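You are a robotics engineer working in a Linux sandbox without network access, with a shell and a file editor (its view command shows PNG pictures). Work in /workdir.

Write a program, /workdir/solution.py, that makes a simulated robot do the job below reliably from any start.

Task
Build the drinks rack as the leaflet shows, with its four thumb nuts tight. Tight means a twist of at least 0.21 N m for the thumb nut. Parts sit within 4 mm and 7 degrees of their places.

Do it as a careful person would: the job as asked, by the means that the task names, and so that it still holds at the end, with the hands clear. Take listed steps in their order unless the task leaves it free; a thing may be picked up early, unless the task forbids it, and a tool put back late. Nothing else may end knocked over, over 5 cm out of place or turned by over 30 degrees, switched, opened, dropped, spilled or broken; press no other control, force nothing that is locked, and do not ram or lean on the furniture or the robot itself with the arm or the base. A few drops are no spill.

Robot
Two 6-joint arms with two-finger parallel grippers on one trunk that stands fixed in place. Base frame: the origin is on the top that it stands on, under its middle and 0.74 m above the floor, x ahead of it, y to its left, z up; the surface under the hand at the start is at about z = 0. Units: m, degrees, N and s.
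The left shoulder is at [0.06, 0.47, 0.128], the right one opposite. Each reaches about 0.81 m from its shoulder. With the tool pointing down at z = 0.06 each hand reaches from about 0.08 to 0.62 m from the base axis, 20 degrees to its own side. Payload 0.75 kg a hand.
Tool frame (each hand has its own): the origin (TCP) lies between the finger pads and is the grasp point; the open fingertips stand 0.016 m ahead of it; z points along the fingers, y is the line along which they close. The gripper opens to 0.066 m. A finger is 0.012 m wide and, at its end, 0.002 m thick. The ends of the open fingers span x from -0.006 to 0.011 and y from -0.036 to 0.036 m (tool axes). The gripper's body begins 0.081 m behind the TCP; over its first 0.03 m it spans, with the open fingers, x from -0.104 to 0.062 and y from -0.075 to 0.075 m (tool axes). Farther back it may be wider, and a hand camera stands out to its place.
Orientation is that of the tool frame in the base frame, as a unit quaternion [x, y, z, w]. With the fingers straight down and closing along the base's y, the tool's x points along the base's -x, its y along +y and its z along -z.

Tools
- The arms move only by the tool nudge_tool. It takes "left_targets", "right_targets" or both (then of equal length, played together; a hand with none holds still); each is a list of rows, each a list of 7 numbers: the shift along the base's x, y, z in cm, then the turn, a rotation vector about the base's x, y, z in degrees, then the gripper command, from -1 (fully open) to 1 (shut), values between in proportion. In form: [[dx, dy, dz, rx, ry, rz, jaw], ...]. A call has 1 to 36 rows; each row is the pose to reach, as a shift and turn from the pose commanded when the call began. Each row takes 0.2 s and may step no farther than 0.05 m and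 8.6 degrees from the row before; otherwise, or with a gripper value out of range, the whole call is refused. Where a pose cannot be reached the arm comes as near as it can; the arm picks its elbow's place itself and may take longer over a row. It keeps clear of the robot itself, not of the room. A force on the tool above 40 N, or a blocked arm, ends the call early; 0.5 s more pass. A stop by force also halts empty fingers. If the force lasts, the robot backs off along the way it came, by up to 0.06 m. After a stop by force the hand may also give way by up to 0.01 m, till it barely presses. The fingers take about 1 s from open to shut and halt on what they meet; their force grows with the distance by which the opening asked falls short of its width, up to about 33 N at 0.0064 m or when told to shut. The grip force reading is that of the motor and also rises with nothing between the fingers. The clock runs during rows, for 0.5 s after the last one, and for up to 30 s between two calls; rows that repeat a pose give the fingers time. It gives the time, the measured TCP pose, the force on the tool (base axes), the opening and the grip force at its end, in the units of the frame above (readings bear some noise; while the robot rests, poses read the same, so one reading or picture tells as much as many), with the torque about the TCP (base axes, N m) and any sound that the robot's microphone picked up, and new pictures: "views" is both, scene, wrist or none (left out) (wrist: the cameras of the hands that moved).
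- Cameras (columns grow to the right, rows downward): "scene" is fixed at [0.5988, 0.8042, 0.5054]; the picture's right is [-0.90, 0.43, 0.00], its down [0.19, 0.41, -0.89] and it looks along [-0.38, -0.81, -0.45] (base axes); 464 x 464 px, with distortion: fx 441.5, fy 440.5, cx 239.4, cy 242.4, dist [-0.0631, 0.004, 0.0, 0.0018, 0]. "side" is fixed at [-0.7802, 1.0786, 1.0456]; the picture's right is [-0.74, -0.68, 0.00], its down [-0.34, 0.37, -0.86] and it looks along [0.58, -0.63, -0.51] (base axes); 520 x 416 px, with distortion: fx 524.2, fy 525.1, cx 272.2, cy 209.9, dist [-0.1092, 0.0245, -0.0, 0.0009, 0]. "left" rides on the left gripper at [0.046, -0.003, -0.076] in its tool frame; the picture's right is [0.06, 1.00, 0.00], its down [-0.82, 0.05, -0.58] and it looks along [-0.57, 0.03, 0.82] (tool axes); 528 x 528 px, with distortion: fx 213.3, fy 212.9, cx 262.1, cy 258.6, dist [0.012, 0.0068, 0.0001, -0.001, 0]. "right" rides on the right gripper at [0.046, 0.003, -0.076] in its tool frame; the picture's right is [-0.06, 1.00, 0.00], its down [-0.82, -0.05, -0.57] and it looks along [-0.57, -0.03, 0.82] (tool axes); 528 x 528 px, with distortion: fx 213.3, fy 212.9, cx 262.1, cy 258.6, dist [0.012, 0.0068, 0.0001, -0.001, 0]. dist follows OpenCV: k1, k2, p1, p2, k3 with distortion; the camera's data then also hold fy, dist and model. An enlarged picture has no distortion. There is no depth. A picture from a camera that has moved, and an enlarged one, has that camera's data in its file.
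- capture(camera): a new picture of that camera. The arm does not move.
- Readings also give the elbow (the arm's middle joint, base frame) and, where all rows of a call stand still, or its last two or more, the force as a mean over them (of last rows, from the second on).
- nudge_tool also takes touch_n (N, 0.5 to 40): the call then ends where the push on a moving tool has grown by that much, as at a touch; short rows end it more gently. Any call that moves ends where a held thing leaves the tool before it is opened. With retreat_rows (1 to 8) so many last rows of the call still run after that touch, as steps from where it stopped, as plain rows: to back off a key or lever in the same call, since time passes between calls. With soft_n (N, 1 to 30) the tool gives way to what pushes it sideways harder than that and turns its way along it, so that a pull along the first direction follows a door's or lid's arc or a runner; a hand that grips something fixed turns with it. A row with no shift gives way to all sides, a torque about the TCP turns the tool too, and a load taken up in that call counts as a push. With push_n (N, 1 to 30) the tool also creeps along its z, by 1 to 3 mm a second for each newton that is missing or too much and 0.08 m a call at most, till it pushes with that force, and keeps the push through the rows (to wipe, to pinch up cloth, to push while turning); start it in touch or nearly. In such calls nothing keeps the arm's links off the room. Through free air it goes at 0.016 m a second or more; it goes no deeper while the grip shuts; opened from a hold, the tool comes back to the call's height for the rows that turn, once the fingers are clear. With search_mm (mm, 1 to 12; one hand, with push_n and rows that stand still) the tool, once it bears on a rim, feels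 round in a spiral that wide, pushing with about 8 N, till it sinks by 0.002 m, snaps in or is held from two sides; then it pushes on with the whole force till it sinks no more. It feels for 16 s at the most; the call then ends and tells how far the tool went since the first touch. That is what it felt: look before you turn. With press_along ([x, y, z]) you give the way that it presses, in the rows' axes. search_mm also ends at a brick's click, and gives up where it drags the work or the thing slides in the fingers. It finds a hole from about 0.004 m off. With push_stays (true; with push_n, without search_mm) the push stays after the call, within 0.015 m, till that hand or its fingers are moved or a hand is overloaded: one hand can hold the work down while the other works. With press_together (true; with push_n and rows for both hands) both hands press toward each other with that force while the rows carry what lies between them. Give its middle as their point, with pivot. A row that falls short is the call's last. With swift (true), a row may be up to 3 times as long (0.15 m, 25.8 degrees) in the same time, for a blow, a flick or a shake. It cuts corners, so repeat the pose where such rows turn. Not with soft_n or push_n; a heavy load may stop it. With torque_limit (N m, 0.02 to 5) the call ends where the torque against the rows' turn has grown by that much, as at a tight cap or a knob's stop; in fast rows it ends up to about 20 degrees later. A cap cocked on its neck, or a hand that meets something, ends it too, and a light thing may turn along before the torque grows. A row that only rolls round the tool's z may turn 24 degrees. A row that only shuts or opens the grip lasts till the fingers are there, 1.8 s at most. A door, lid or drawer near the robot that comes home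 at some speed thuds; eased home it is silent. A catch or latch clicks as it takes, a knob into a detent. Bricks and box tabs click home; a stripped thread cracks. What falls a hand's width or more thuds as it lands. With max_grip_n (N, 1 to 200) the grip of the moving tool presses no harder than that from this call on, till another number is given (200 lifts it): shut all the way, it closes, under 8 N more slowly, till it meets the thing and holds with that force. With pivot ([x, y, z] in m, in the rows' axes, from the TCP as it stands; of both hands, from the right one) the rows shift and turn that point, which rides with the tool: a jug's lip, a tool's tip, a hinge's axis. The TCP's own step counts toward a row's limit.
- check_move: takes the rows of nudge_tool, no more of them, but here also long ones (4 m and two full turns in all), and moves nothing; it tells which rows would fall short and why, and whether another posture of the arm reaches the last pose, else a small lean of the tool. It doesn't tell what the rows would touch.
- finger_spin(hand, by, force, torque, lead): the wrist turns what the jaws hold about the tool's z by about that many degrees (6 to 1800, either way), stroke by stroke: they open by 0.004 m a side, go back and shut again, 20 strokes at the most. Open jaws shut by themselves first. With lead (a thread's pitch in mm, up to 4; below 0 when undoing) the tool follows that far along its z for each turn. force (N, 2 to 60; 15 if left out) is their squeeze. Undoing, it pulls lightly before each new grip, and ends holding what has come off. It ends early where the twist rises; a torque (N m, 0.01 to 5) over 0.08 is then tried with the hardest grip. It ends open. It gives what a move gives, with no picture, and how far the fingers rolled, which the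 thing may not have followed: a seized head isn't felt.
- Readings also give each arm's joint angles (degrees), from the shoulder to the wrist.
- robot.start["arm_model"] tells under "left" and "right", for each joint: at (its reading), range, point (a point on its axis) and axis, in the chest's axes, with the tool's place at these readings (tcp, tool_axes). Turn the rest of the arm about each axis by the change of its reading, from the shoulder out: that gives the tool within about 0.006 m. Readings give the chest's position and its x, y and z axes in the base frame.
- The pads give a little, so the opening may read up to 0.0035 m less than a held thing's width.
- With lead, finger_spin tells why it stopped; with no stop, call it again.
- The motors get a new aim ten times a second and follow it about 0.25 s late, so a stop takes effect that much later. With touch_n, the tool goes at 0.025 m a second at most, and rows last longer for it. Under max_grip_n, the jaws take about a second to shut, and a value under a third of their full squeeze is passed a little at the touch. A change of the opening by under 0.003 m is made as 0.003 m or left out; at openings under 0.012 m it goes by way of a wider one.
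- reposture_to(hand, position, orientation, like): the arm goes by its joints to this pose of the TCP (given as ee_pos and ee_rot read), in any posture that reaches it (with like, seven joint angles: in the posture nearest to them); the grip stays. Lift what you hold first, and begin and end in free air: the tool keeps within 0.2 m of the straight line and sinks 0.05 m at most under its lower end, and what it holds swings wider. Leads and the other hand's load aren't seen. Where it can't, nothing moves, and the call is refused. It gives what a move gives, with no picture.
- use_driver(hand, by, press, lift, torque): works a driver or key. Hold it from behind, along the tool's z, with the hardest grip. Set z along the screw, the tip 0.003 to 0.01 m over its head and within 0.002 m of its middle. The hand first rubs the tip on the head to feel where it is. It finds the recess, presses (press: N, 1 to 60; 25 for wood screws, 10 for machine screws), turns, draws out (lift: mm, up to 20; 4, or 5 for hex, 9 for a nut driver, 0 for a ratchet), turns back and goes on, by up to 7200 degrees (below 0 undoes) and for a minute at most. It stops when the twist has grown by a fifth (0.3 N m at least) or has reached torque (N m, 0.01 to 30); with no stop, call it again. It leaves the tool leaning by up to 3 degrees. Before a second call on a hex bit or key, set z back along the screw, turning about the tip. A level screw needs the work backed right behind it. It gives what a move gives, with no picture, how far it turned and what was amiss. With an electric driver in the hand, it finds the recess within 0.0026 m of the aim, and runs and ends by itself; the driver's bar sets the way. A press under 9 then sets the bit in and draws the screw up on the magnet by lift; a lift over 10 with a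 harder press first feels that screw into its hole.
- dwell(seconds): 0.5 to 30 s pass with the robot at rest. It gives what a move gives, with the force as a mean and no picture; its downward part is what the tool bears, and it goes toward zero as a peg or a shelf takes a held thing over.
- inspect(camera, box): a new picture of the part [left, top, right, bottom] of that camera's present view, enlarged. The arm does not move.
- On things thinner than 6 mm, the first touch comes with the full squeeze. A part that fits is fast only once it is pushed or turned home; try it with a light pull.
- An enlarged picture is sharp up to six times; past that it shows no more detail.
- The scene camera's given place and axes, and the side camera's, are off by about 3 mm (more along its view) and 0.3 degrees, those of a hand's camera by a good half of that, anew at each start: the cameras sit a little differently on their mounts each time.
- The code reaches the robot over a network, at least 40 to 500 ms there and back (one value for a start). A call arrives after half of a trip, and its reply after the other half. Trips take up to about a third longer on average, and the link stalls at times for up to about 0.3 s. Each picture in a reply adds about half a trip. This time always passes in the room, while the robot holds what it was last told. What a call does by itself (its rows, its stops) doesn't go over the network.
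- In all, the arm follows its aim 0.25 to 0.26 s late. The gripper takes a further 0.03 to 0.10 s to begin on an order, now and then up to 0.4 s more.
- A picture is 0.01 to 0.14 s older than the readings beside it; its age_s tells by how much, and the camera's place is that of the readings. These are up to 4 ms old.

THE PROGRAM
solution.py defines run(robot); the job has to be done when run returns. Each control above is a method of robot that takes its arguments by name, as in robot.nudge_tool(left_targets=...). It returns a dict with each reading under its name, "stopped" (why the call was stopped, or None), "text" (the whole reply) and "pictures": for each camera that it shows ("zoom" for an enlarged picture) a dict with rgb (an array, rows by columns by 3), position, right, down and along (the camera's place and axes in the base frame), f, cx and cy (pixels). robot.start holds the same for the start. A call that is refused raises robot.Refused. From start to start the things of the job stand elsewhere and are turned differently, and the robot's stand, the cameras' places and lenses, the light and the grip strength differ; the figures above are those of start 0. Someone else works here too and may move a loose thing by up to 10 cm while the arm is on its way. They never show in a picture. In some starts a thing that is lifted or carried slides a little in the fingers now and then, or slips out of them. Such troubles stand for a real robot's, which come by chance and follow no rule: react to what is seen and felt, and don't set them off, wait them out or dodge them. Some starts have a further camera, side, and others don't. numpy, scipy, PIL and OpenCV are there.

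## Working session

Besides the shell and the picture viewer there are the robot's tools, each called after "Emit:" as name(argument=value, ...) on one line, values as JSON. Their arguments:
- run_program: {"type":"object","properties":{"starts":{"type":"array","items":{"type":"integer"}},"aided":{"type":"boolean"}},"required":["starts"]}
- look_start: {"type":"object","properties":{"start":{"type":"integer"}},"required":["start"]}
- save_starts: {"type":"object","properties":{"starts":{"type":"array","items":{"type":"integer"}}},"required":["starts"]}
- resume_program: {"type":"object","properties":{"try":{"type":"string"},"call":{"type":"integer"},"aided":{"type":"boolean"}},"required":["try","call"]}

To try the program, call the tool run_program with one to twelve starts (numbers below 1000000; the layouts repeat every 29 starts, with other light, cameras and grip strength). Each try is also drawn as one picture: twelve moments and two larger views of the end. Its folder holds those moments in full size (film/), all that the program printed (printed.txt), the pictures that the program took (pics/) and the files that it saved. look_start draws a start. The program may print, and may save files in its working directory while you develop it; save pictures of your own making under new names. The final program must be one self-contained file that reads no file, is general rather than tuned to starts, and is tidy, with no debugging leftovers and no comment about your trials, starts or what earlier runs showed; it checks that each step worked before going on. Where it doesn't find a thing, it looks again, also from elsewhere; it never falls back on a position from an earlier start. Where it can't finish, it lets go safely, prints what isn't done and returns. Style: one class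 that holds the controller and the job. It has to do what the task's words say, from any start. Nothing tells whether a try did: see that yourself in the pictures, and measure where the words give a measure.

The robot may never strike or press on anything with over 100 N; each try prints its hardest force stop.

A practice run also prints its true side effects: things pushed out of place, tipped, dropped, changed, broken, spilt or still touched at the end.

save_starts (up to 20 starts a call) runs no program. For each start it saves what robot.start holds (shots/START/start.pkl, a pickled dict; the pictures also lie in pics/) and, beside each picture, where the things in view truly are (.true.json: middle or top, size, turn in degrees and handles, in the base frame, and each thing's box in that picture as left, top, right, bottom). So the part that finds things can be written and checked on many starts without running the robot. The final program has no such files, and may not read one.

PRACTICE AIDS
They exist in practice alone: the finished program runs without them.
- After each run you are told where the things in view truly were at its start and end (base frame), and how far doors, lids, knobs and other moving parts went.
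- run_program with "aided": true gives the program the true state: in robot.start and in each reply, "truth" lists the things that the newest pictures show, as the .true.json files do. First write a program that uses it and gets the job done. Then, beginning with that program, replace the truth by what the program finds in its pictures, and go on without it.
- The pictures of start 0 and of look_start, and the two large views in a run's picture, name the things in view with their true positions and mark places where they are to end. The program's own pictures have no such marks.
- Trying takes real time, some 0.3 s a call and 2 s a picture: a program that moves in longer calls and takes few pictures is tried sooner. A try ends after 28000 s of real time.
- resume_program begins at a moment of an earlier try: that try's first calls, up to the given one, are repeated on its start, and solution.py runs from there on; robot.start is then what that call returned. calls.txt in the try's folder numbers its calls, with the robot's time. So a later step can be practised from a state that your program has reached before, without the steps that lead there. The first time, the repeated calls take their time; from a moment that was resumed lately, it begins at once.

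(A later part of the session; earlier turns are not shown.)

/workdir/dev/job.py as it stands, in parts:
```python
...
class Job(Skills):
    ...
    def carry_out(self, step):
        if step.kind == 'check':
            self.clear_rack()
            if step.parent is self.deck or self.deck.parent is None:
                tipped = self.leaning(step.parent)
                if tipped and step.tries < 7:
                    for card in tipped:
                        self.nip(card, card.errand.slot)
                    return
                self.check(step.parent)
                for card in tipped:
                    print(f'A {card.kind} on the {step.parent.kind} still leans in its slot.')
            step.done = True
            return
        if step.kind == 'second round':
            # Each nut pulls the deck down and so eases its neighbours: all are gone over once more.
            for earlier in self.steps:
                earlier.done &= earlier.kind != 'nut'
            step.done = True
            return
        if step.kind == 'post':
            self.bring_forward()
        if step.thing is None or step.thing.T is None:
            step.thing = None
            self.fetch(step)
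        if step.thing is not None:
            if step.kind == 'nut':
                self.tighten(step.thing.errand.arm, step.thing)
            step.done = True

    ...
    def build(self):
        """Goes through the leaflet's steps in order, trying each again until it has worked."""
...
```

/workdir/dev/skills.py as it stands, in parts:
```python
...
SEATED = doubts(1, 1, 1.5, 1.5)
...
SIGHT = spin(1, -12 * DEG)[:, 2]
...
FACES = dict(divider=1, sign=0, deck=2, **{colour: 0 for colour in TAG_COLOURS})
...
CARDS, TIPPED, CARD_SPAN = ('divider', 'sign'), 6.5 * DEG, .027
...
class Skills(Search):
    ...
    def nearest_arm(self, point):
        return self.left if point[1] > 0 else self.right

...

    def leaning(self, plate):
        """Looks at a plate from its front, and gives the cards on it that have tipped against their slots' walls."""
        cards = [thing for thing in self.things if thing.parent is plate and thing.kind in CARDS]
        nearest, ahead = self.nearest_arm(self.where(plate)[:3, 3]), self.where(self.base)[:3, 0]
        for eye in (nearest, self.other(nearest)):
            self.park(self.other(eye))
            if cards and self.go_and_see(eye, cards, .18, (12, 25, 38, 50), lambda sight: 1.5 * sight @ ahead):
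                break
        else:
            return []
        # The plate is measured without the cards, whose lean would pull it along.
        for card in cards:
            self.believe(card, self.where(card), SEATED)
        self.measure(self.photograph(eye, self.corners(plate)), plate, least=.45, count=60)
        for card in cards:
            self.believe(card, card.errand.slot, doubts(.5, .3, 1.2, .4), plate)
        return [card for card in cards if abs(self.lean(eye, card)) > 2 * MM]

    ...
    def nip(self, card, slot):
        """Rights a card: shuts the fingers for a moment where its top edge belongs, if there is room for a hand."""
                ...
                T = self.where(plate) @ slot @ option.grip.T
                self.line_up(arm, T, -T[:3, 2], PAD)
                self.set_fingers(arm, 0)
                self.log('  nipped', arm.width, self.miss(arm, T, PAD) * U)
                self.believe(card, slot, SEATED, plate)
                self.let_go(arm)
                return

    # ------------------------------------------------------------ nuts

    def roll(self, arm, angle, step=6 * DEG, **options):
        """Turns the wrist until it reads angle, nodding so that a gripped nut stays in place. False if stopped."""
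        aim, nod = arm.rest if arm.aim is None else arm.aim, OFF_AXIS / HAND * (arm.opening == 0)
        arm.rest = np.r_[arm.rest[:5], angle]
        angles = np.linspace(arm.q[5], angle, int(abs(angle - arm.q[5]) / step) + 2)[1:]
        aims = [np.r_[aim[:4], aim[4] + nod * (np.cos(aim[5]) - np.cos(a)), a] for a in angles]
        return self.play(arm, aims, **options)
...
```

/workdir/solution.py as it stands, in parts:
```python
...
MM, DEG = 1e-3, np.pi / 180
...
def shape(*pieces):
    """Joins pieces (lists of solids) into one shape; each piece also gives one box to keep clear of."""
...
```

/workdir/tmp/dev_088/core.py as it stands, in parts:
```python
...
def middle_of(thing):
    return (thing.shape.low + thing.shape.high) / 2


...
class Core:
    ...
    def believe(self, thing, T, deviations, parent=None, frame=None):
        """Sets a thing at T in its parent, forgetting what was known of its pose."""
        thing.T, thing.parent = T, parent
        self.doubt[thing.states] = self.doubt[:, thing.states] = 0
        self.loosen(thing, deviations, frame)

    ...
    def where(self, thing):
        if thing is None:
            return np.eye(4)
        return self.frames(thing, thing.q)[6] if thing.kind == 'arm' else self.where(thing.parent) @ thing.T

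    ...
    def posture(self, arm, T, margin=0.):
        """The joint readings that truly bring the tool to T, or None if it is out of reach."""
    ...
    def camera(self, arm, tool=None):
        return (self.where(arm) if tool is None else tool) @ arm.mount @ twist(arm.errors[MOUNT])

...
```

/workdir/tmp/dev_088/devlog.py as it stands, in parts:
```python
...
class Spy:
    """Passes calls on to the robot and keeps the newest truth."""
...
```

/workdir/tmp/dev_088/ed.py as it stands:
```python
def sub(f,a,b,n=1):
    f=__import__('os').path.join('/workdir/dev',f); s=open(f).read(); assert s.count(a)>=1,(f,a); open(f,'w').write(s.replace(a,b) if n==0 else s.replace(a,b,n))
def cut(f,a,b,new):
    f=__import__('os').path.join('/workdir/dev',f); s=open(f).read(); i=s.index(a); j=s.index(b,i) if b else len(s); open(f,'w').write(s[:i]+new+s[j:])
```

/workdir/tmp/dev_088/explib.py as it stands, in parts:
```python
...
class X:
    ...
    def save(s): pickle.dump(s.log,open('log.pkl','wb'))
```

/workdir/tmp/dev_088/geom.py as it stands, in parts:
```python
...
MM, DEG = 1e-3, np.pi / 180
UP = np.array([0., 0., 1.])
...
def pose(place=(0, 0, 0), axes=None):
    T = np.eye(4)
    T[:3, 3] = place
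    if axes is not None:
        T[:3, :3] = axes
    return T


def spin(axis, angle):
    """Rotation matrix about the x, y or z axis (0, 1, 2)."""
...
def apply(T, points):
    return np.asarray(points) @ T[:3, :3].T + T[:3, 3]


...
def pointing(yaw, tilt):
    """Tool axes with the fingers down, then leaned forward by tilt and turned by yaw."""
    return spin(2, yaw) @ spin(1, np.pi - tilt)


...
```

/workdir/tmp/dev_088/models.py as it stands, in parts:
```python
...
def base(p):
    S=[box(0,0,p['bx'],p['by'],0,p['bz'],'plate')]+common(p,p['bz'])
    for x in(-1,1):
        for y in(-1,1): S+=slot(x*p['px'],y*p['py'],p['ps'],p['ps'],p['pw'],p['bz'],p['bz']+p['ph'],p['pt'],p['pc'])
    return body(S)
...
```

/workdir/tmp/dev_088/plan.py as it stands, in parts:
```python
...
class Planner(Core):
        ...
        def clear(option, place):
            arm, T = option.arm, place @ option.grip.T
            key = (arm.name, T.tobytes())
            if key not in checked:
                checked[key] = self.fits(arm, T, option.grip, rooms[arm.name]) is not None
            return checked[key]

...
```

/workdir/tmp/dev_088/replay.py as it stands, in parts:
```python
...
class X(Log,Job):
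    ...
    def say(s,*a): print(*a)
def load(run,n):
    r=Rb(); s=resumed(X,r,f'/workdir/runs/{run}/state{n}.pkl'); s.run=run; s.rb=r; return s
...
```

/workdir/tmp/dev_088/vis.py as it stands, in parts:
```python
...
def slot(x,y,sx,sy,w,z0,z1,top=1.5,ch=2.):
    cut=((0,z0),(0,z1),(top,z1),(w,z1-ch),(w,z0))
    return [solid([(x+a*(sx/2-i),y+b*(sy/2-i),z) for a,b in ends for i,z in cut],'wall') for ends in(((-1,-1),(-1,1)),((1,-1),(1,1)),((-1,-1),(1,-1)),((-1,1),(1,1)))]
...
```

```bash
cd /workdir && cat > tmp/tail_nip.py <<'E'
line=[]; rounds={}
class Y(X):
    def true(s,th):
        c=apply(s.where(th),middle_of(th)); tr=[t for t in s.robot.truth if th.kind in t['name']]
        return min(tr,key=lambda t:np.linalg.norm(np.array(t['centre'])-c))['tilt'] if tr else None
    def lean(s,eye,c):
        v=super().lean(eye,c); line.append('%.1f/%s'%(v*1000,s.true(c))); return v
    def leaning(s,p):
        r=super().leaning(p); line.append('|'); return r
    def carry_out(s,step):
        super().carry_out(step)
        if step.kind=='check' and step.done:
            k=rounds[step.parent.kind]=rounds.get(step.parent.kind,0)+1
            print(step.parent.kind,*line); line.clear()
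            cards=[t for t in s.things if t.parent is step.parent and t.kind in CARDS]
            if k<3:
                for c in cards:
                    if s.random.random()<.7:
                        side=s.random.choice([1,-1]); s.say('TIPPING',c.kind,side)
                        try: s.nip(c,c.errand.slot@pose(axes=spin(1-FACES[c.kind],side*5.6*DEG)))
                        except RuntimeError as e: print('tip',e)
                for c in cards: s.believe(c,c.errand.slot,SEATED,step.parent)
                s.say('CHECKING'); step.done=False; step.tries=0; s.save()
def run(robot):
    s=Y(Spy(robot)); s.save_fits=False
    try: s.build()
    except Exception: s.say(traceback.format_exc()); print(traceback.format_exc()[-300:])
E
python3 dev/build.py debug tmp/tail_nip.py && cat dev/replay.py dev/build.py && python3 - <<'E'
import sys,re; sys.path[:0]=['/workdir/dev']
from replay import *
run='088_start274'
L=open(f'/workdir/runs/{run}/out.txt').read().split('\n')
S=[int(l.split()[-1]) for l in L if 'SAVED' in l]
for n in (S[8],S[-3]):
    s=load(run,n); s.say=lambda *a:print(*a)
    got=[]
    s.park=lambda a:None
    def travel(arm,q,corners=None): arm.q=q; print('travel',arm.name,s.camera(arm)[:3,3],s.where(arm)[:3,:3]@SIGHT); raise StopIteration
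    s.travel=travel
    for a in s.arms: a.q=s.posture(a,pose(a.shoulder+(.24,-.03*np.sign(a.shoulder[1]),.19),pointing(0,0)))
    p=s.base if n==S[8] else s.deck
    try: s.leaning(p)
    except StopIteration: pass
    for c in [t for t in s.things if t.parent is p and t.kind in CARDS]:
        try: s.nip(c,c.errand.slot)
        except StopIteration: pass
E
```

```text
"""Offline helpers: a restored state with saved pictures."""
import os; os.environ['OMP_NUM_THREADS']='1'
from devlog import *
import json,sys
class Rb:
    Refused=KeyError; start={}
    def inspect(s,camera,box): return dict(pictures=dict(zoom=s.pic))
    def check_move(s,**k): return dict(text='')
class X(Log,Job):
    save_fits=False
    def say(s,*a): print(*a)
def load(run,n):
    r=Rb(); s=resumed(X,r,f'/workdir/runs/{run}/state{n}.pkl'); s.run=run; s.rb=r; return s
def shot(s,arm,n):
    D=f'/workdir/runs/{s.run}/'; calls=[int(l.split()[0]) for l in open(D+'calls.txt') if l.split()[-1]=='inspect']
    b=D+'pics/'+sorted((f[:-5] for f in os.listdir(D+'pics') if f.endswith('zoom.json')),key=lambda f:int(f.split('_')[0]))[calls.index(n)-len(calls)]
    p=json.load(open(b+'.json')); p['rgb']=np.array(Image.open(b+'.png').convert('RGB')); s.rb.pic=p
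    return s.photograph(arm)
"""build.py final|debug [tail-file] : joins the modules into /workdir/solution.py"""
import sys,re,os
D='/workdir/dev/'; mode=sys.argv[1]; out=os.environ.get('OUT','/workdir/solution.py')
tops,bodies=[],[]
for m in 'geom shapes sight core plan search skills job'.split():
    s=open(D+m+'.py').read(); s=re.sub(r'^from (geom|shapes|sight|core|plan|search|skills) import \*\n','',s,flags=re.M)
    s=re.sub(r'^U = .*\n','',s,flags=re.M)
    k=re.search(r'^class \w+(\(\w+\))?:\n',s,flags=re.M)
    tops.append((s[:k.start()] if k else s).strip('\n'))
    if k: bodies.append(s[k.end():].strip('\n'))
init=re.match(r'(.*?)\n\n(?=    # ---)',bodies[-1],flags=re.S); bodies[-1]=bodies[-1][init.end():]; bodies.insert(0,init.group(1))
head=open(D+'head.txt').read()
text=head+'\n\n\n'.join(t for t in tops if t)+'\n\n\nclass RackBuilder:\n    """Keeps a picture of the table and of its own errors, and builds the rack step by step."""\n\n'+'\n\n'.join(bodies)+'\n'
if mode=='final':
    text=text.replace("    def log(self, *a):\n        pass\n\n","")
    text=re.sub(r'^ *self\.log\(.*\n','',text,flags=re.M)
    text=re.sub(r'^.*# LOG\n','',text,flags=re.M)
    text+='\n\ndef run(robot):\n    RackBuilder(robot).build()\n'
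else:
    text="import os; os.environ['OMP_NUM_THREADS']=os.environ['OPENBLAS_NUM_THREADS']='1'\n"+text+open(D+'devlog.py').read().replace('from job import *','import traceback')+'\nclass X(Log,RackBuilder): pass\ncv2.setNumThreads(1)\n'
    text+=open(sys.argv[2]).read() if len(sys.argv)>2 else '''def run(robot):
    s=X(Spy(robot))
    try: s.build()
    except Exception: s.say(traceback.format_exc()); s.save()
'''
open(out,'w').write(text)
travel right [ 0.2  -0.02  0.13] [ 0.88 -0.   -0.47]
NIP divider right 0.1 [ 0.  0. -1.] [ 3.5  0.  52. ]
travel right [ 0.32 -0.06  0.18] [ 0.21  0.   -0.98]
NIP divider left 0.1 [ 0.  0. -1.] [ 3.5  0.  52. ]
travel left [0.32 0.02 0.18] [ 0.21  0.   -0.98]
travel right [ 0.17 -0.01  0.31] [ 0.88  0.   -0.47]
NIP divider left 0.5 [-0.34  0.   -0.94] [-0.55  0.   52.71]
travel left [0.28 0.03 0.31] [ 0.53 -0.   -0.85]
NIP divider right 0.2 [ 0.17  0.   -0.98] [ 2.06  0.   52.49]
travel right [ 0.3  -0.05  0.32] [ 0.38 -0.   -0.93]
NIP sign right 1.0 [ 0.    0.5  -0.87] [-0.   -0.97 62.68]
travel right [ 0.42 -0.11  0.3 ] [ 0.    0.67 -0.74]
```

```bash
cd /workdir/dev && python3 - <<'E'
from ed import sub
sub('skills.py',"""        nearest, ahead = self.nearest_arm(self.where(plate)[:3, 3]), self.where(self.base)[:3, 0]
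""","""        nearest, aslant = self.nearest_arm(self.where(plate)[:3, 3]), self.base.T[:3, 0] - UP
""")
sub('skills.py',"(12, 25, 38, 50), lambda sight: 1.5 * sight @ ahead)","(25, 38, 50), lambda sight: 2 * sight @ aslant)")
E
cd .. && python3 dev/build.py debug tmp/tail_nip.py
```

```text
(no output)
```

Emit:
run_program(starts=[274,275,279,276], aided=true)

```text
start 274: the program ran to its end; ended at 2645 s after 1665 calls; force stops 0; side effects: none; picture: runs/090_start274/film.png
truly, at the start (base frame, m): upper deck middle [0.365, 0.28, 0.015], turned 0.0 degrees; rack post middle [0.495, -0.253, 0.091], turned -90.0 degrees; bay divider middle [0.295, -0.262, 0.033], turned -90.0 degrees; rack post middle [0.495, -0.311, 0.091], turned -90.0 degrees; bay divider middle [0.295, -0.314, 0.033], turned -90.0 degrees; rack post middle [0.495, -0.369, 0.091], turned -90.0 degrees; bay divider middle [0.295, -0.366, 0.033], turned -90.0 degrees; rack post middle [0.495, -0.427, 0.091], turned -90.0 degrees; bay divider middle [0.295, -0.418, 0.033], turned -90.0 degrees; red bay tag middle [0.146, 0.105, 0.015], turned 108.0 degrees; orange bay tag middle [0.154, 0.004, 0.015], turned 1.0 degrees; yellow bay tag middle [0.191, -0.319, 0.015], turned 177.0 degrees; green bay tag middle [0.24, 0.055, 0.015], turned 12.0 degrees; blue bay tag middle [0.492, -0.176, 0.015], turned -45.0 degrees; purple bay tag middle [0.189, -0.111, 0.015], turned 37.0 degrees; drinks sign middle [0.405, -0.34, 0.038], turned -90.0 degrees
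truly, at the end (base frame, m): upper deck middle [0.361, -0.014, 0.169], turned -90.0 degrees; rack post middle [0.304, 0.131, 0.101], turned 0.0 degrees; bay divider middle [0.363, 0.029, 0.197], turned 90.0 degrees; rack post middle [0.416, 0.13, 0.101], turned 89.0 degrees; bay divider middle [0.363, -0.057, 0.197], turned -90.0 degrees; rack post middle [0.304, -0.16, 0.101], turned -1.0 degrees; bay divider middle [0.362, -0.058, 0.043], turned -90.0 degrees; rack post middle [0.416, -0.16, 0.101], turned -91.0 degrees; bay divider middle [0.362, 0.028, 0.043], turned -90.0 degrees; red bay tag middle [0.298, 0.072, 0.187], turned 90.0 degrees; orange bay tag middle [0.298, -0.015, 0.187], turned 90.0 degrees; yellow bay tag middle [0.298, -0.101, 0.187], turned -90.0 degrees; green bay tag middle [0.296, 0.072, 0.033], turned -90.0 degrees; blue bay tag middle [0.297, -0.015, 0.033], turned 90.0 degrees; purple bay tag middle [0.296, -0.101, 0.033], turned 90.0 degrees; drinks sign middle [0.426, -0.015, 0.202], turned -90.0 degrees
base 0.4/0 0.5/0 |
base 0.4/0 -4.9/7 | 0.3/0 -0.4/0 |
base 0.2/0 -4.5/6 | 0.4/0 0.5/0 |
A thumb nut is tight: it bears 0.43 N m.
A thumb nut is tight: it bears 0.41 N m.
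A thumb nut is tight: it bears 0.45 N m.
A thumb nut is tight: it bears 0.42 N m.
A thumb nut is tight: it bears 0.44 N m.
A thumb nut is tight: it bears 0.44 N m.
A thumb nut is tight: it bears 0.43 N m.
A thumb nut is tight: it bears 0.43 N m.
deck 0.1/0 0.2/0 -0.0/0 |
deck 0.1/0 5.4/7 -5.8/7 | 0.2/0 -0.0/0 0.5/0 |
deck -5.1/7 -4.6/7 -6.2/7 | -0.4/0 0.5/0 0.3/0 |
The rack is built.

start 275: the program ran to its end; ended at 3862 s after 1875 calls; force stops 0; side effects: none; picture: runs/090_start275/film.png
truly, at the start (base frame, m): upper deck middle [0.36, 0.289, 0.015], turned -1.0 degrees; rack post middle [0.495, -0.253, 0.091], turned -90.0 degrees; bay divider middle [0.295, -0.262, 0.033], turned -90.0 degrees; rack post middle [0.495, -0.311, 0.091], turned -90.0 degrees; bay divider middle [0.295, -0.314, 0.033], turned -90.0 degrees; rack post middle [0.495, -0.369, 0.091], turned -90.0 degrees; bay divider middle [0.295, -0.366, 0.033], turned -90.0 degrees; rack post middle [0.495, -0.427, 0.091], turned -90.0 degrees; bay divider middle [0.295, -0.418, 0.033], turned -90.0 degrees; red bay tag middle [0.502, -0.068, 0.015], turned 110.0 degrees; orange bay tag middle [0.494, -0.138, 0.015], turned -176.0 degrees; yellow bay tag middle [0.239, -0.111, 0.015], turned -100.0 degrees; green bay tag middle [0.233, 0.064, 0.015], turned -121.0 degrees; blue bay tag middle [0.161, -0.163, 0.015], turned -7.0 degrees; purple bay tag middle [0.23, -0.171, 0.015], turned 28.0 degrees; drinks sign middle [0.405, -0.34, 0.038], turned -90.0 degrees
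truly, at the end (base frame, m): upper deck middle [0.361, -0.014, 0.169], turned -90.0 degrees; rack post middle [0.416, 0.13, 0.101], turned -1.0 degrees; bay divider middle [0.362, 0.029, 0.197], turned 90.0 degrees; rack post middle [0.304, -0.16, 0.101], turned -2.0 degrees; bay divider middle [0.363, -0.057, 0.197], turned -90.0 degrees; rack post middle [0.304, 0.13, 0.101], turned 0.0 degrees; bay divider middle [0.362, -0.058, 0.043], turned -90.0 degrees; rack post middle [0.416, -0.16, 0.101], turned -92.0 degrees; bay divider middle [0.361, 0.028, 0.043], turned -90.0 degrees; red bay tag middle [0.298, 0.073, 0.187], turned -90.0 degrees; orange bay tag middle [0.298, -0.014, 0.187], turned -90.0 degrees; yellow bay tag middle [0.298, -0.1, 0.187], turned -90.0 degrees; green bay tag middle [0.297, 0.071, 0.033], turned -90.0 degrees; blue bay tag middle [0.297, -0.014, 0.033], turned 90.0 degrees; purple bay tag middle [0.297, -0.101, 0.033], turned 90.0 degrees; drinks sign middle [0.424, -0.014, 0.202], turned -90.0 degrees
base 0.7/0 -0.0/0 |
base -4.8/7 5.3/7 | 0.6/0 0.1/0 |
base 5.3/7 0.1/0 | 0.4/0 0.1/0 |
A thumb nut is tight: it bears 0.39 N m.
A thumb nut is tight: it bears 0.39 N m.
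Trying again: the nut is not where it was.
A thumb nut is tight: it bears 0.35 N m.
Trying again: the hand was stopped on its way.
A thumb nut is tight: it bears 0.37 N m.
A thumb nut is tight: it bears 0.35 N m.
A thumb nut is tight: it bears 0.37 N m.
A thumb nut is tight: it bears 0.35 N m.
A thumb nut is tight: it bears 0.34 N m.
deck 3.6/5 0.1/0 -1.6/0 | -0.3/0 0.1/0 -1.6/0 |
deck 5.0/7 0.2/0 4.3/7 | 0.0/0 0.2/0 -1.7/0 |
deck -0.0/0 0.2/0 4.1/7 | 0.0/0 0.2/0 -1.7/0 |
The rack is built.

start 279: the program ran to its end; ended at 3342 s after 1924 calls; force stops 0; side effects: none; picture: runs/090_start279/film.png
truly, at the start (base frame, m): upper deck middle [0.353, 0.228, 0.015], turned 0.0 degrees; rack post middle [0.495, -0.303, 0.091], turned -90.0 degrees; bay divider middle [0.295, -0.312, 0.033], turned -90.0 degrees; rack post middle [0.495, -0.361, 0.091], turned -90.0 degrees; bay divider middle [0.295, -0.364, 0.033], turned -90.0 degrees; rack post middle [0.495, -0.419, 0.091], turned -90.0 degrees; bay divider middle [0.295, -0.416, 0.033], turned -90.0 degrees; rack post middle [0.495, -0.477, 0.091], turned -90.0 degrees; bay divider middle [0.295, -0.468, 0.033], turned -90.0 degrees; red bay tag middle [0.169, -0.16, 0.015], turned 32.0 degrees; orange bay tag middle [0.214, -0.201, 0.015], turned -105.0 degrees; yellow bay tag middle [0.477, 0.038, 0.015], turned 0.0 degrees; green bay tag middle [0.495, -0.139, 0.015], turned 148.0 degrees; blue bay tag middle [0.198, -0.462, 0.015], turned 124.0 degrees; purple bay tag middle [0.147, -0.234, 0.015], turned -58.0 degrees; drinks sign middle [0.405, -0.39, 0.038], turned -90.0 degrees
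truly, at the end (base frame, m): upper deck middle [0.359, -0.065, 0.169], turned -90.0 degrees; rack post middle [0.416, 0.08, 0.101], turned 88.0 degrees; bay divider middle [0.361, -0.107, 0.197], turned -90.0 degrees; rack post middle [0.304, -0.209, 0.101], turned 0.0 degrees; bay divider middle [0.361, -0.022, 0.197], turned 90.0 degrees; rack post middle [0.416, -0.21, 0.101], turned -91.0 degrees; bay divider middle [0.361, -0.108, 0.043], turned -90.0 degrees; rack post middle [0.304, 0.08, 0.101], turned -1.0 degrees; bay divider middle [0.363, -0.022, 0.043], turned -90.0 degrees; red bay tag middle [0.296, 0.021, 0.187], turned 90.0 degrees; orange bay tag middle [0.297, -0.065, 0.187], turned -89.0 degrees; yellow bay tag middle [0.297, -0.151, 0.187], turned -90.0 degrees; green bay tag middle [0.297, 0.021, 0.033], turned -90.0 degrees; blue bay tag middle [0.297, -0.065, 0.033], turned 90.0 degrees; purple bay tag middle [0.297, -0.15, 0.033], turned -90.0 degrees; drinks sign middle [0.424, -0.065, 0.202], turned -90.0 degrees
base -0.0/0 0.1/0 |
base -0.0/0 5.2/7 | 0.0/0 -0.2/0 |
base 5.3/7 5.3/7 | -0.2/0 0.4/0 |
A thumb nut is tight: it bears 0.32 N m.
A thumb nut is tight: it bears 0.35 N m.
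A thumb nut is tight: it bears 0.32 N m.
A thumb nut is tight: it bears 0.34 N m.
A thumb nut is tight: it bears 0.31 N m.
A thumb nut is tight: it bears 0.28 N m.
A thumb nut is tight: it bears 0.33 N m.
A thumb nut is tight: it bears 0.35 N m.
deck -0.3/0 0.2/0 0.1/0 |
deck 5.3/7 5.2/7 -0.1/0 | 0.8/0 -0.3/0 -0.2/0 |
deck -4.8/7 5.1/7 -5.9/7 | 5.3/7 0.4/0 0.5/0 | 0.6/0 0.2/0 0.5/0 |
The rack is built.

start 276: the program ran to its end; ended at 2818 s after 1773 calls; force stops 0; side effects: none; picture: runs/090_start276/film.png
truly, at the start (base frame, m): upper deck middle [0.321, 0.239, 0.015], turned 0.0 degrees; rack post middle [0.445, -0.303, 0.091], turned -90.0 degrees; bay divider middle [0.245, -0.312, 0.033], turned -90.0 degrees; rack post middle [0.445, -0.361, 0.091], turned -90.0 degrees; bay divider middle [0.245, -0.364, 0.033], turned -90.0 degrees; rack post middle [0.445, -0.419, 0.091], turned -90.0 degrees; bay divider middle [0.245, -0.416, 0.033], turned -90.0 degrees; rack post middle [0.445, -0.477, 0.091], turned -90.0 degrees; bay divider middle [0.245, -0.468, 0.033], turned -90.0 degrees; red bay tag middle [0.108, 0.027, 0.015], turned -92.0 degrees; orange bay tag middle [0.084, -0.312, 0.015], turned 161.0 degrees; yellow bay tag middle [0.127, -0.078, 0.015], turned -87.0 degrees; green bay tag middle [0.189, -0.086, 0.015], turned -104.0 degrees; blue bay tag middle [0.195, 0.07, 0.015], turned 59.0 degrees; purple bay tag middle [0.435, -0.239, 0.015], turned -102.0 degrees; drinks sign middle [0.355, -0.39, 0.038], turned -90.0 degrees
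truly, at the end (base frame, m): upper deck middle [0.31, -0.064, 0.169], turned -90.0 degrees; rack post middle [0.253, -0.21, 0.101], turned -2.0 degrees; bay divider middle [0.312, -0.107, 0.197], turned -90.0 degrees; rack post middle [0.366, -0.21, 0.101], turned -91.0 degrees; bay divider middle [0.313, -0.021, 0.197], turned -90.0 degrees; rack post middle [0.254, 0.081, 0.101], turned 0.0 degrees; bay divider middle [0.311, -0.108, 0.043], turned -90.0 degrees; rack post middle [0.366, 0.08, 0.101], turned 0.0 degrees; bay divider middle [0.311, -0.022, 0.043], turned -90.0 degrees; red bay tag middle [0.247, 0.022, 0.187], turned -90.0 degrees; orange bay tag middle [0.247, -0.064, 0.187], turned -90.0 degrees; yellow bay tag middle [0.247, -0.151, 0.187], turned -90.0 degrees; green bay tag middle [0.246, 0.021, 0.033], turned -90.0 degrees; blue bay tag middle [0.246, -0.065, 0.033], turned 90.0 degrees; purple bay tag middle [0.246, -0.15, 0.033], turned -90.0 degrees; drinks sign middle [0.375, -0.064, 0.202], turned -90.0 degrees
base 0.2/0 0.5/0 |
base -4.9/7 -4.8/7 | 0.0/0 -0.0/0 |
base -4.9/7 5.4/7 | 0.4/0 0.0/0 |
A thumb nut is tight: it bears 0.43 N m.
A thumb nut is tight: it bears 0.41 N m.
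A thumb nut is tight: it bears 0.41 N m.
A thumb nut is tight: it bears 0.43 N m.
A thumb nut is tight: it bears 0.41 N m.
A thumb nut is tight: it bears 0.49 N m.
A thumb nut is tight: it bears 0.43 N m.
A thumb nut is tight: it bears 0.46 N m.
Trying again: the hand was stopped on its way.
deck 0.5/0 5.2/7 -1.5/0 | 0.6/0 -0.3/0 -0.3/0 |
deck 0.7/0 -5.0/7 5.0/7 | 0.5/0 0.5/0 0.4/0 |
deck -4.9/7 -5.1/7 5.1/7 | 0.2/0 -0.1/0 4.9/6 | 0.2/0 -0.0/0 0.2/0 |
The rack is built.
```

```bash
cd /workdir && for r in 275 276; do echo == $r; grep -n -B9 -A4 "TROUBLE the hand was stopped" runs/090_start$r/out.txt | cut -c1-260; done; grep -h REPLY runs/090_*/out.txt | cut -c1-250 | head -20
```

```text
== 275
1264-2387.3 #1148     twist 17 0.271 0.0269 [ 1. -1.  1.] 0.089
1265-2388.7 #1149     twist 20 0.221 0.0269 [-4. -4. -0.] 0.089
1266-2390.1 #1150     twist 23 0.241 0.0269 [ 0. -2.  1.] 0.089
1267-2391.5 #1151     twist 26 0.171 0.0269 [-1. -2. -0.] 0.089
1268-2392.9 #1152     twist 30 0.151 0.0269 [ 0. -1.  1.] 0.089
1269-2400.9 #1156 SAVED 1156
1270-2400.9 #1156 PLAN nut left left tilt 0 0.028 6.2 True [ 78.88 321.97  -0.02] [170.  -0.   0.]
1271-2417.6 #1160   pic248 left nut score 0.82 n 144 surprise 2.4 [-0.11  0.06  1.23 -0.12 -3.5   4.22] 
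1272-2420.7 #1161   REPLY left None ["left hand out of reach, approached as far as the arm can: row 6 (row 6: the arm would meet the robot's body; short by 0.003 m and 0.0 degrees)"]
1273:2422.9 #1162 TROUBLE the hand was stopped on its way
1274-2429.2 #1165 PLAN nut left left tilt 0 0.028 6.8 True [ 78.69 321.12  -0.4 ] [170.  -0.   0.]
1275-2433.7 #1168   pic249 left nut score 0.91 n 140 surprise 1.4 [ 0.1  -0.35  0.31 -0.28  1.87 -2.56] 
1276-2436.8 #1170   pic250 left nut score 0.82 n 146 surprise 0.7 [ 0.08 -0.08  0.17 -0.17  1.06 -1.41] 
1277-2441.8 #1173   lined up [ 0.14 -0.61 -0.64 -0.12 -0.12  0.06]
== 276
1467-2357.7 #1477   pic322 right red score 0.84 n 79 surprise 3.3 [-0.52 -0.54  1.73  3.6   2.92 -0.26] 
1468-2357.7 #1477   pic322 right red score 0.84 n 79 surprise 5.8 [-0.71 -4.73  0.22  3.68  3.21  0.03] 
1469-2357.7 #1477   TRUTH red est-true [ 1.1   3.76 -0.45] yaw 3.5 tilt 3.5 0
1470-2357.7 #1477   placed [ 0.88 -1.43 -0.68  2.32  2.58  3.07]
1471-2357.7 #1477 SAVED 1477
1472-2357.7 #1477 PLAN orange right right tilt 20 0.012 1.1 False [  96.6  -314.4     0.09] [249.64 -61.64 172.16]
1473-2370.9 #1480   pic323 right orange score 0.80 n 158 surprise 3.6 [-0.28  4.86  7.3   0.19 -0.74 -0.2 ] 
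1474-2370.9 #1480   TRUTH orange est-true [ 4.91  0.93 -0.02] yaw 0.5 tilt 0.4 0
1475-2373.3 #1481   REPLY right None ["right hand out of reach, approached as far as the arm can: row 7 (row 7: the arm would meet the robot's body; short by 0.011 m and 0.0 degrees)"]
1476:2374.9 #1482 TROUBLE the hand was stopped on its way
1477-2379.7 #1485 PLAN orange right right tilt 20 0.012 1.1 False [  89.01 -311.04   -0.02] [249.67 -61.58 172.16]
1478-2389.5 #1489   pic324 right orange score 0.99 n 139 surprise 1.4 [ 1.24 -0.34 -0.08  0.53 -0.15 -0.04] 
1479-2389.5 #1489   TRUTH orange est-true [ 5.35  2.08 -0.09] yaw 0.4 tilt 0.2 0
1480-2391.6 #1491   pic325 right orange score 0.94 n 143 surprise 0.6 [ 0.35 -0.02 -0.03  0.22  0.06 -0.1 ] 
2420.7 #1161   REPLY left None ["left hand out of reach, approached as far as the arm can: row 6 (row 6: the arm would meet the robot's body; short by 0.003 m and 0.0 degrees)"]
2373.3 #1481   REPLY right None ["right hand out of reach, approached as far as the arm can: row 7 (row 7: the arm would meet the robot's body; short by 0.011 m and 0.0 degrees)"]
 169.7 #90   REPLY right None ["right hand out of reach, approached as far as the arm can: row 1 (row 1: the arm would meet the robot's body; short by 0.007 m and 0.0 degrees)"]
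```

```bash
cd /workdir && sed -n 1385,1470p runs/090_start276/out.txt | cut -c1-170
```

```text
2289.9 #1421   pic301 left base score 0.83 n 784 surprise 1.1 [-1.13 -0.28 -0.36  0.04 -0.   -0.11] 
2289.9 #1421   pic301 left deck score 0.82 n 1237 surprise 0.3 [-0.05  0.   -0.05  0.01  0.02 -0.  ] 
2289.9 #1421   pic301 left divider score 0.92 n 90 surprise 1.7 [ 0.22  0.37  0.39 -0.99  0.18  0.18] 
2289.9 #1421   TRUTH divider est-true [ 2.56  3.19 -0.33] yaw 1.3 tilt 1.6 1
2289.9 #1421   in hand [-0.6  -0.2  -1.34  0.9  -0.18 -0.2 ]
2289.9 #1422   pic302 right divider score 0.66 n 185 surprise 1.5 [ 0.07 -0.27 -0.16  0.13  0.04  0.34] 
2289.9 #1422   in hand 2 [-0.39 -0.14 -1.31  0.68 -0.07  0.05]
2293.0 #1424   pic303 right base score 0.81 n 345 surprise 0.5 [-0.18  0.18  0.11 -0.02 -0.01  0.01] 
2293.0 #1424   pic303 right deck score 0.82 n 700 surprise 0.3 [-0.05  0.02  0.   -0.01  0.   -0.  ] 
2293.0 #1425   pic304 left base score 0.83 n 767 surprise 0.6 [-0.14 -0.04 -0.14  0.    0.01  0.  ] 
2293.0 #1425   pic304 left deck score 0.83 n 1242 surprise 0.4 [-0.07  0.   -0.08  0.01  0.01  0.01] 
2293.0 #1425   pic304 left divider score 0.90 n 103 surprise 1.0 [ 0.09  0.16  0.26 -0.2   0.02  0.11] 
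2293.0 #1425   TRUTH divider est-true [2.79 2.64 0.5 ] yaw 0.6 tilt 0.9 1
2293.0 #1425   in hand [-0.52 -0.22 -1.46  0.84 -0.22  0.04]
2293.0 #1426   pic305 right divider score 0.53 n 184 surprise 1.1 [0.   0.06 0.11 0.06 0.04 0.21] REJECT
2293.0 #1426   in hand 2 [-0.52 -0.22 -1.46  0.84 -0.22  0.04]
2297.3 #1429   lined up [ 0.42  0.33  0.44  0.22  0.17 -0.06]
2298.5 #1430   entered [-0.38 -0.13  4.44  0.32 -0.06 -0.11] [4.5, 3.8, 1.4]
2300.0 #1431   seated [-0.33 -0.07  0.02  0.21 -0.17 -0.12] [0.8, 0.1, 12.3]
2300.0 #1432   pic306 right base score 0.81 n 265 surprise 0.5 [ 0.16  0.15  0.06  0.    0.03 -0.01] 
2300.0 #1432   pic306 right deck score 0.81 n 566 surprise 0.4 [ 0.01  0.06  0.04  0.01  0.01 -0.01] 
2300.0 #1433   pic307 left base score 0.80 n 731 surprise 0.7 [ 0.18  0.15  0.02 -0.01  0.01 -0.01] 
2300.0 #1433   pic307 left deck score 0.80 n 1173 surprise 0.5 [ 0.08  0.06 -0.03  0.01  0.01 -0.01] 
2300.0 #1433   pic307 left divider score 0.84 n 88 surprise 0.5 [ 0.11  0.    0.18  0.03 -0.05  0.01] 
2300.0 #1433   TRUTH divider est-true [2.54 2.49 0.11] yaw 0.3 tilt 0.3 1
2300.0 #1433   in hand [-0.64 -0.27 -1.42  0.82 -0.22  0.08]
2300.0 #1434   pic308 right divider score 0.67 n 172 surprise 1.2 [ 0.06 -0.04 -0.4   0.08  0.02  0.1 ] 
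2300.0 #1434   in hand 2 [-0.5  -0.21 -1.58  0.75 -0.15  0.15]
2300.0 #1434   short [-0.31 -0.14 -0.04  0.21 -0.15 -0.19]
2306.4 #1438   pic309 left base score 0.80 n 779 surprise 0.5 [-0.05  0.06  0.06  0.01  0.01  0.02] 
2306.4 #1438   pic309 left deck score 0.78 n 1338 surprise 0.5 [-0.07  0.04  0.04  0.01  0.    0.01] 
2306.4 #1438   pic309 left divider score 0.83 n 147 surprise 0.4 [-0.39 -0.22  0.03  0.11  0.03  0.09] 
2306.4 #1438   pic309 left divider score 0.82 n 150 surprise 4.9 [-0.16 -4.95 -0.04 -0.14 -0.36 -0.12] 
2306.4 #1438   TRUTH divider est-true [ 2.49  2.74 -0.01] yaw 0.5 tilt 0.2 0
2306.4 #1438   placed [-0.37 -0.1  -0.2   0.13 -0.07  0.02]
2306.4 #1438 SAVED 1438
2306.4 #1438 PLAN red left left tilt 0 0.012 0.0 False [110.74  26.54   0.05] [248.91  24.36 172.23]
2315.4 #1441   pic310 left red score 0.86 n 143 surprise 1.1 [-0.72 -1.96 -1.16 -0.1  -0.43  0.35] 
2315.4 #1441   TRUTH red est-true [2.1  1.68 0.  ] yaw -0.0 tilt 0.3 0
2317.5 #1443   pic311 left red score 0.89 n 149 surprise 1.3 [-0.4  -0.33  0.47  0.32  0.12  0.04] 
2317.5 #1443   TRUTH red est-true [ 1.7   1.47 -0.2 ] yaw 0.0 tilt 0.0 0
2320.5 #1446   lined up [-0.4  -0.04 -0.03 -0.13  0.04 -0.12]
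2323.2 #1448   gripped 0.0109 33.2 [ 0.29  0.35  0.19  0.03  0.08 -0.03]
2325.3 #1451   pic312 left red score 0.81 n 170 surprise 0.8 [ 0.27  0.97 -0.19  0.2   0.18  0.08] 
2325.3 #1451   TRUTH red est-true [1.64 1.32 0.45] yaw -0.0 tilt 0.4 1
2325.3 #1451   in hand [-1.04  0.24 -0.52 -0.18  0.18 -0.04]
2335.7 #1454   pic313 left base score 0.79 n 198 surprise 0.9 [ 0.28 -0.07 -0.27  0.02  0.02  0.11] 
2335.7 #1454   pic313 left deck score 0.77 n 390 surprise 0.6 [-0.05 -0.03 -0.06  0.01  0.    0.05] 
2335.7 #1455   pic314 right base score 0.65 n 662 surprise 0.9 [ 0.48 -0.22 -0.31  0.01  0.06  0.1 ] 
2335.7 #1455   pic314 right deck score 0.64 n 662 surprise 0.6 [-0.07 -0.02 -0.07 -0.03  0.02  0.03] 
2335.7 #1455   pic314 right red score 0.93 n 44 surprise 0.6 [-0.12  0.23  0.26  0.48  0.15  0.52] 
2335.7 #1455   TRUTH red est-true [1.25 2.51 0.18] yaw 0.5 tilt 0.8 1
2335.7 #1455   in hand [-0.71  0.23 -0.74 -0.17 -0.53 -0.12]
2335.7 #1456   pic315 left red score 0.65 n 185 surprise 0.8 [ 0.    0.08  0.22 -0.03 -0.11  0.01] 
2335.7 #1456   in hand 2 [-0.84  0.24 -0.67 -0.1  -0.57 -0.06]
2338.7 #1458   pic316 left base score 0.79 n 181 surprise 0.9 [ 0.2   0.01 -0.35  0.01  0.05  0.03] 
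2338.7 #1458   pic316 left deck score 0.78 n 376 surprise 0.6 [-0.08  0.01 -0.14  0.01 -0.    0.02] 
2338.7 #1459   pic317 right base score 0.63 n 664 surprise 0.4 [ 0.09 -0.09 -0.15  0.01  0.02  0.03] 
2338.7 #1459   pic317 right deck score 0.63 n 682 surprise 0.3 [-0.03 -0.01 -0.04 -0.    0.01  0.01] 
2338.7 #1459   pic317 right red score 0.93 n 45 surprise 0.7 [0.04 0.08 0.16 0.04 0.12 0.01] 
2338.7 #1459   TRUTH red est-true [1.91 2.68 0.05] yaw 0.3 tilt 0.6 0
2338.7 #1459   in hand [-0.75  0.23 -0.8  -0.11 -0.6  -0.15]
2338.7 #1460   pic318 left red score 0.73 n 174 surprise 1.3 [ 0.07  0.13  0.43 -0.03  0.    0.06] 
2338.7 #1460   in hand 2 [-0.97  0.27 -0.66 -0.15 -0.63 -0.11]
2343.0 #1463   lined up [ 1.08  0.61 -0.54 -0.08  0.01 -0.15]
2346.8 #1467   lined up [-0.15 -0.47  1.88 -0.11  0.17  0.08]
2348.2 #1468   entered [ 0.34 -0.28  5.16 -0.44 -0.51 -0.04] [4.4, -6.3, 3.5]
2349.9 #1469   entered [ 0.51 -0.05 -0.02  0.06 -0.04  0.09] [-2.2, 0.2, 5.4]
2351.3 #1470   seated [ 0.68 -0.02  0.19 -0.28 -0.52  0.03] [2.5, -7.2, 0.5]
2351.3 #1471   pic319 left base score 0.88 n 182 surprise 1.2 [-0.03  0.59  0.2  -0.07 -0.01  0.12] 
2351.3 #1471   pic319 left deck score 0.88 n 369 surprise 0.5 [-0.08 -0.   -0.02 -0.02  0.    0.04] 
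2351.3 #1472   pic320 right base score 0.68 n 596 surprise 0.5 [ 0.05  0.09  0.17 -0.01  0.01  0.01] 
2351.3 #1472   pic320 right deck score 0.68 n 676 surprise 0.3 [-0.01  0.02  0.07 -0.   -0.    0.01] 
2351.3 #1472   pic320 right red score 0.77 n 22 surprise 0.5 [ 0.05  0.16 -0.02  1.74  0.08  1.9 ] 
2351.3 #1472   pic320 right red score 0.81 n 21 surprise 1.8 [ 0.3   7.03 -0.44  1.76  0.09  1.9 ] 
2351.3 #1472   TRUTH red est-true [1.36 3.   0.53] yaw 0.4 tilt 3.0 0
2351.3 #1472   in hand [-0.75  0.27 -0.66 -0.15 -3.23 -0.13]
2351.3 #1473   pic321 left red score 0.74 n 164 surprise 1.5 [ 0.04  0.08  0.56 -0.08  0.05  0.09] 
2351.3 #1473   in hand 2 [-0.99  0.3  -0.41 -0.23 -3.31 -0.09]
2351.3 #1473   short [-0.5  -0.34  0.16 -3.09 -0.38 -0.04]
2357.7 #1477   pic322 right base score 0.57 n 631 surprise 0.4 [-0.   -0.05 -0.05  0.02  0.01 -0.01] 
2357.7 #1477   pic322 right deck score 0.57 n 631 surprise 0.3 [ 0.   -0.02  0.01  0.02  0.01 -0.01] REJECT
2357.7 #1477   pic322 right red score 0.84 n 79 surprise 3.3 [-0.52 -0.54  1.73  3.6   2.92 -0.26] 
2357.7 #1477   pic322 right red score 0.84 n 79 surprise 5.8 [-0.71 -4.73  0.22  3.68  3.21  0.03] 
2357.7 #1477   TRUTH red est-true [ 1.1   3.76 -0.45] yaw 3.5 tilt 3.5 0
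2357.7 #1477   placed [ 0.88 -1.43 -0.68  2.32  2.58  3.07]
```

```bash
cd /workdir/dev && python3 - <<'E'
from ed import sub
sub('skills.py',"abs(self.lean(eye, card)) > 2 * MM]","abs(self.lean(eye, card)) > 2.5 * MM]")
E
cd .. && python3 - <<'E'
import re
t=open('/workdir/dev/skills.py').read()
a=t.index('    def leaning(self'); b=t.index('    # ------------------------------------------------------------ nuts')
print(t[a:b])
E
python3 dev/build.py final; python3 dev/lint.py solution.py | grep -v "np.log\|U, _\|U @"; awk 'length>120' solution.py; wc solution.py; cat dev/head.txt
```

```text
    def leaning(self, plate):
        """Looks at a plate from its front, and gives the cards on it that have tipped against their slots' walls."""
        cards = [thing for thing in self.things if thing.parent is plate and thing.kind in CARDS]
        nearest, aslant = self.nearest_arm(self.where(plate)[:3, 3]), self.base.T[:3, 0] - UP
        for eye in (nearest, self.other(nearest)):
            self.park(self.other(eye))
            if cards and self.go_and_see(eye, cards, .18, (25, 38, 50), lambda sight: 2 * sight @ aslant):
                break
        else:
            return []
        # The plate is measured without the cards, whose lean would pull it along.
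        for card in cards:
            self.believe(card, self.where(card), SEATED)
        self.measure(self.photograph(eye, self.corners(plate)), plate, least=.45, count=60)
        for card in cards:
            self.believe(card, card.errand.slot, doubts(.5, .3, 1.2, .4), plate)
        return [card for card in cards if abs(self.lean(eye, card)) > 2.5 * MM]

    def lean(self, eye, card):
        """Measures how far a card's top edge is to the side of its slot."""
        slot, face = card.errand.slot, np.eye(3)[FACES[card.kind]]
        tipped = [slot @ twist(np.r_[0, 0, 0, side * TIPPED * np.cross(UP, face)], .005 * UP) for side in (1, -1)]
        self.measure(self.photograph(eye, self.corners(card), .02), card, tipped)
        self.log('check', card)
        self.log('  TOP', card.kind, apply(inverse(slot) @ card.T, card.shape.high * UP) @ face * 1000)
        return apply(inverse(slot) @ card.T, card.shape.high * UP) @ face

    def nip(self, card, slot):
        """Rights a card: shuts the fingers for a moment where its top edge belongs, if there is room for a hand."""
        plate, level = card.parent, card.shape.high[2] - .006
        grips = [Record(T=raised(grip.T, level - apply(grip.T, PAD)[2]), cost=grip.cost)
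                 for grip in self.grips[card.kind]]
        for option in self.options(card, [self.where(plate) @ slot], grips):
            arm, room = option.arm, self.obstacles(option.arm, [card], both=False)
            postures = [self.posture(arm, option.place @ option.grip.T @ pose((0, 0, -back))) for back in (0, .03, .05)]
            if all(q is not None and self.clearance(arm, q, room, CARD_SPAN) > 2 * MM for q in postures):
                self.log('NIP', card.kind, arm.name, round(option.cost, 1), option.grip.T[:3, 2], option.grip.T[:3, 3] * 1000)
                self.park(self.other(arm))
                arm.opening = CARD_SPAN
                self.travel(arm, postures[1])
                self.measure(self.photograph(arm, self.surroundings(plate, slot), .03), plate, least=.5, count=60)
                T = self.where(plate) @ slot @ option.grip.T
                self.line_up(arm, T, -T[:3, 2], PAD)
                self.set_fingers(arm, 0)
                self.log('  nipped', arm.width, self.miss(arm, T, PAD) * U)
                self.believe(card, slot, SEATED, plate)
                self.let_go(arm)
                return


unread attrs []
  2478  16965 137721 solution.py
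"""Builds the two-tier drinks rack of the leaflet and tightens its four thumb nuts.

The arms' readings are off by some millimetres and degrees, so the hands' cameras guide them: the edges of
the parts' shapes are matched to enlarged pictures, and one Kalman filter keeps the poses of all parts together
with the errors of each arm. Every part is found, gripped, measured in the fingers, lined up, set in and looked at
again before the next step begins. A part that has been moved or has fallen is looked for anew.
"""
```

```bash
cd /workdir/dev && python3 - <<'E'
from ed import sub
sub('skills.py',"def nip(self, card, slot):","def nip(self, card):")
sub('skills.py',"plate, level = card.parent, card.shape.high[2] - .006","plate, slot, level = card.parent, card.errand.slot, card.shape.high[2] - .006")
sub('job.py',"self.nip(card, card.errand.slot)","self.nip(card)")
E
cd .. && python3 dev/build.py final; python3 dev/lint.py solution.py | grep -v "np.log\|U, _\|U @"; awk 'length>120' solution.py; cp solution.py tmp/final_091.py; rm -rf tmp/dev_091; cp -r dev tmp/dev_091
```

```text
unread attrs []
```

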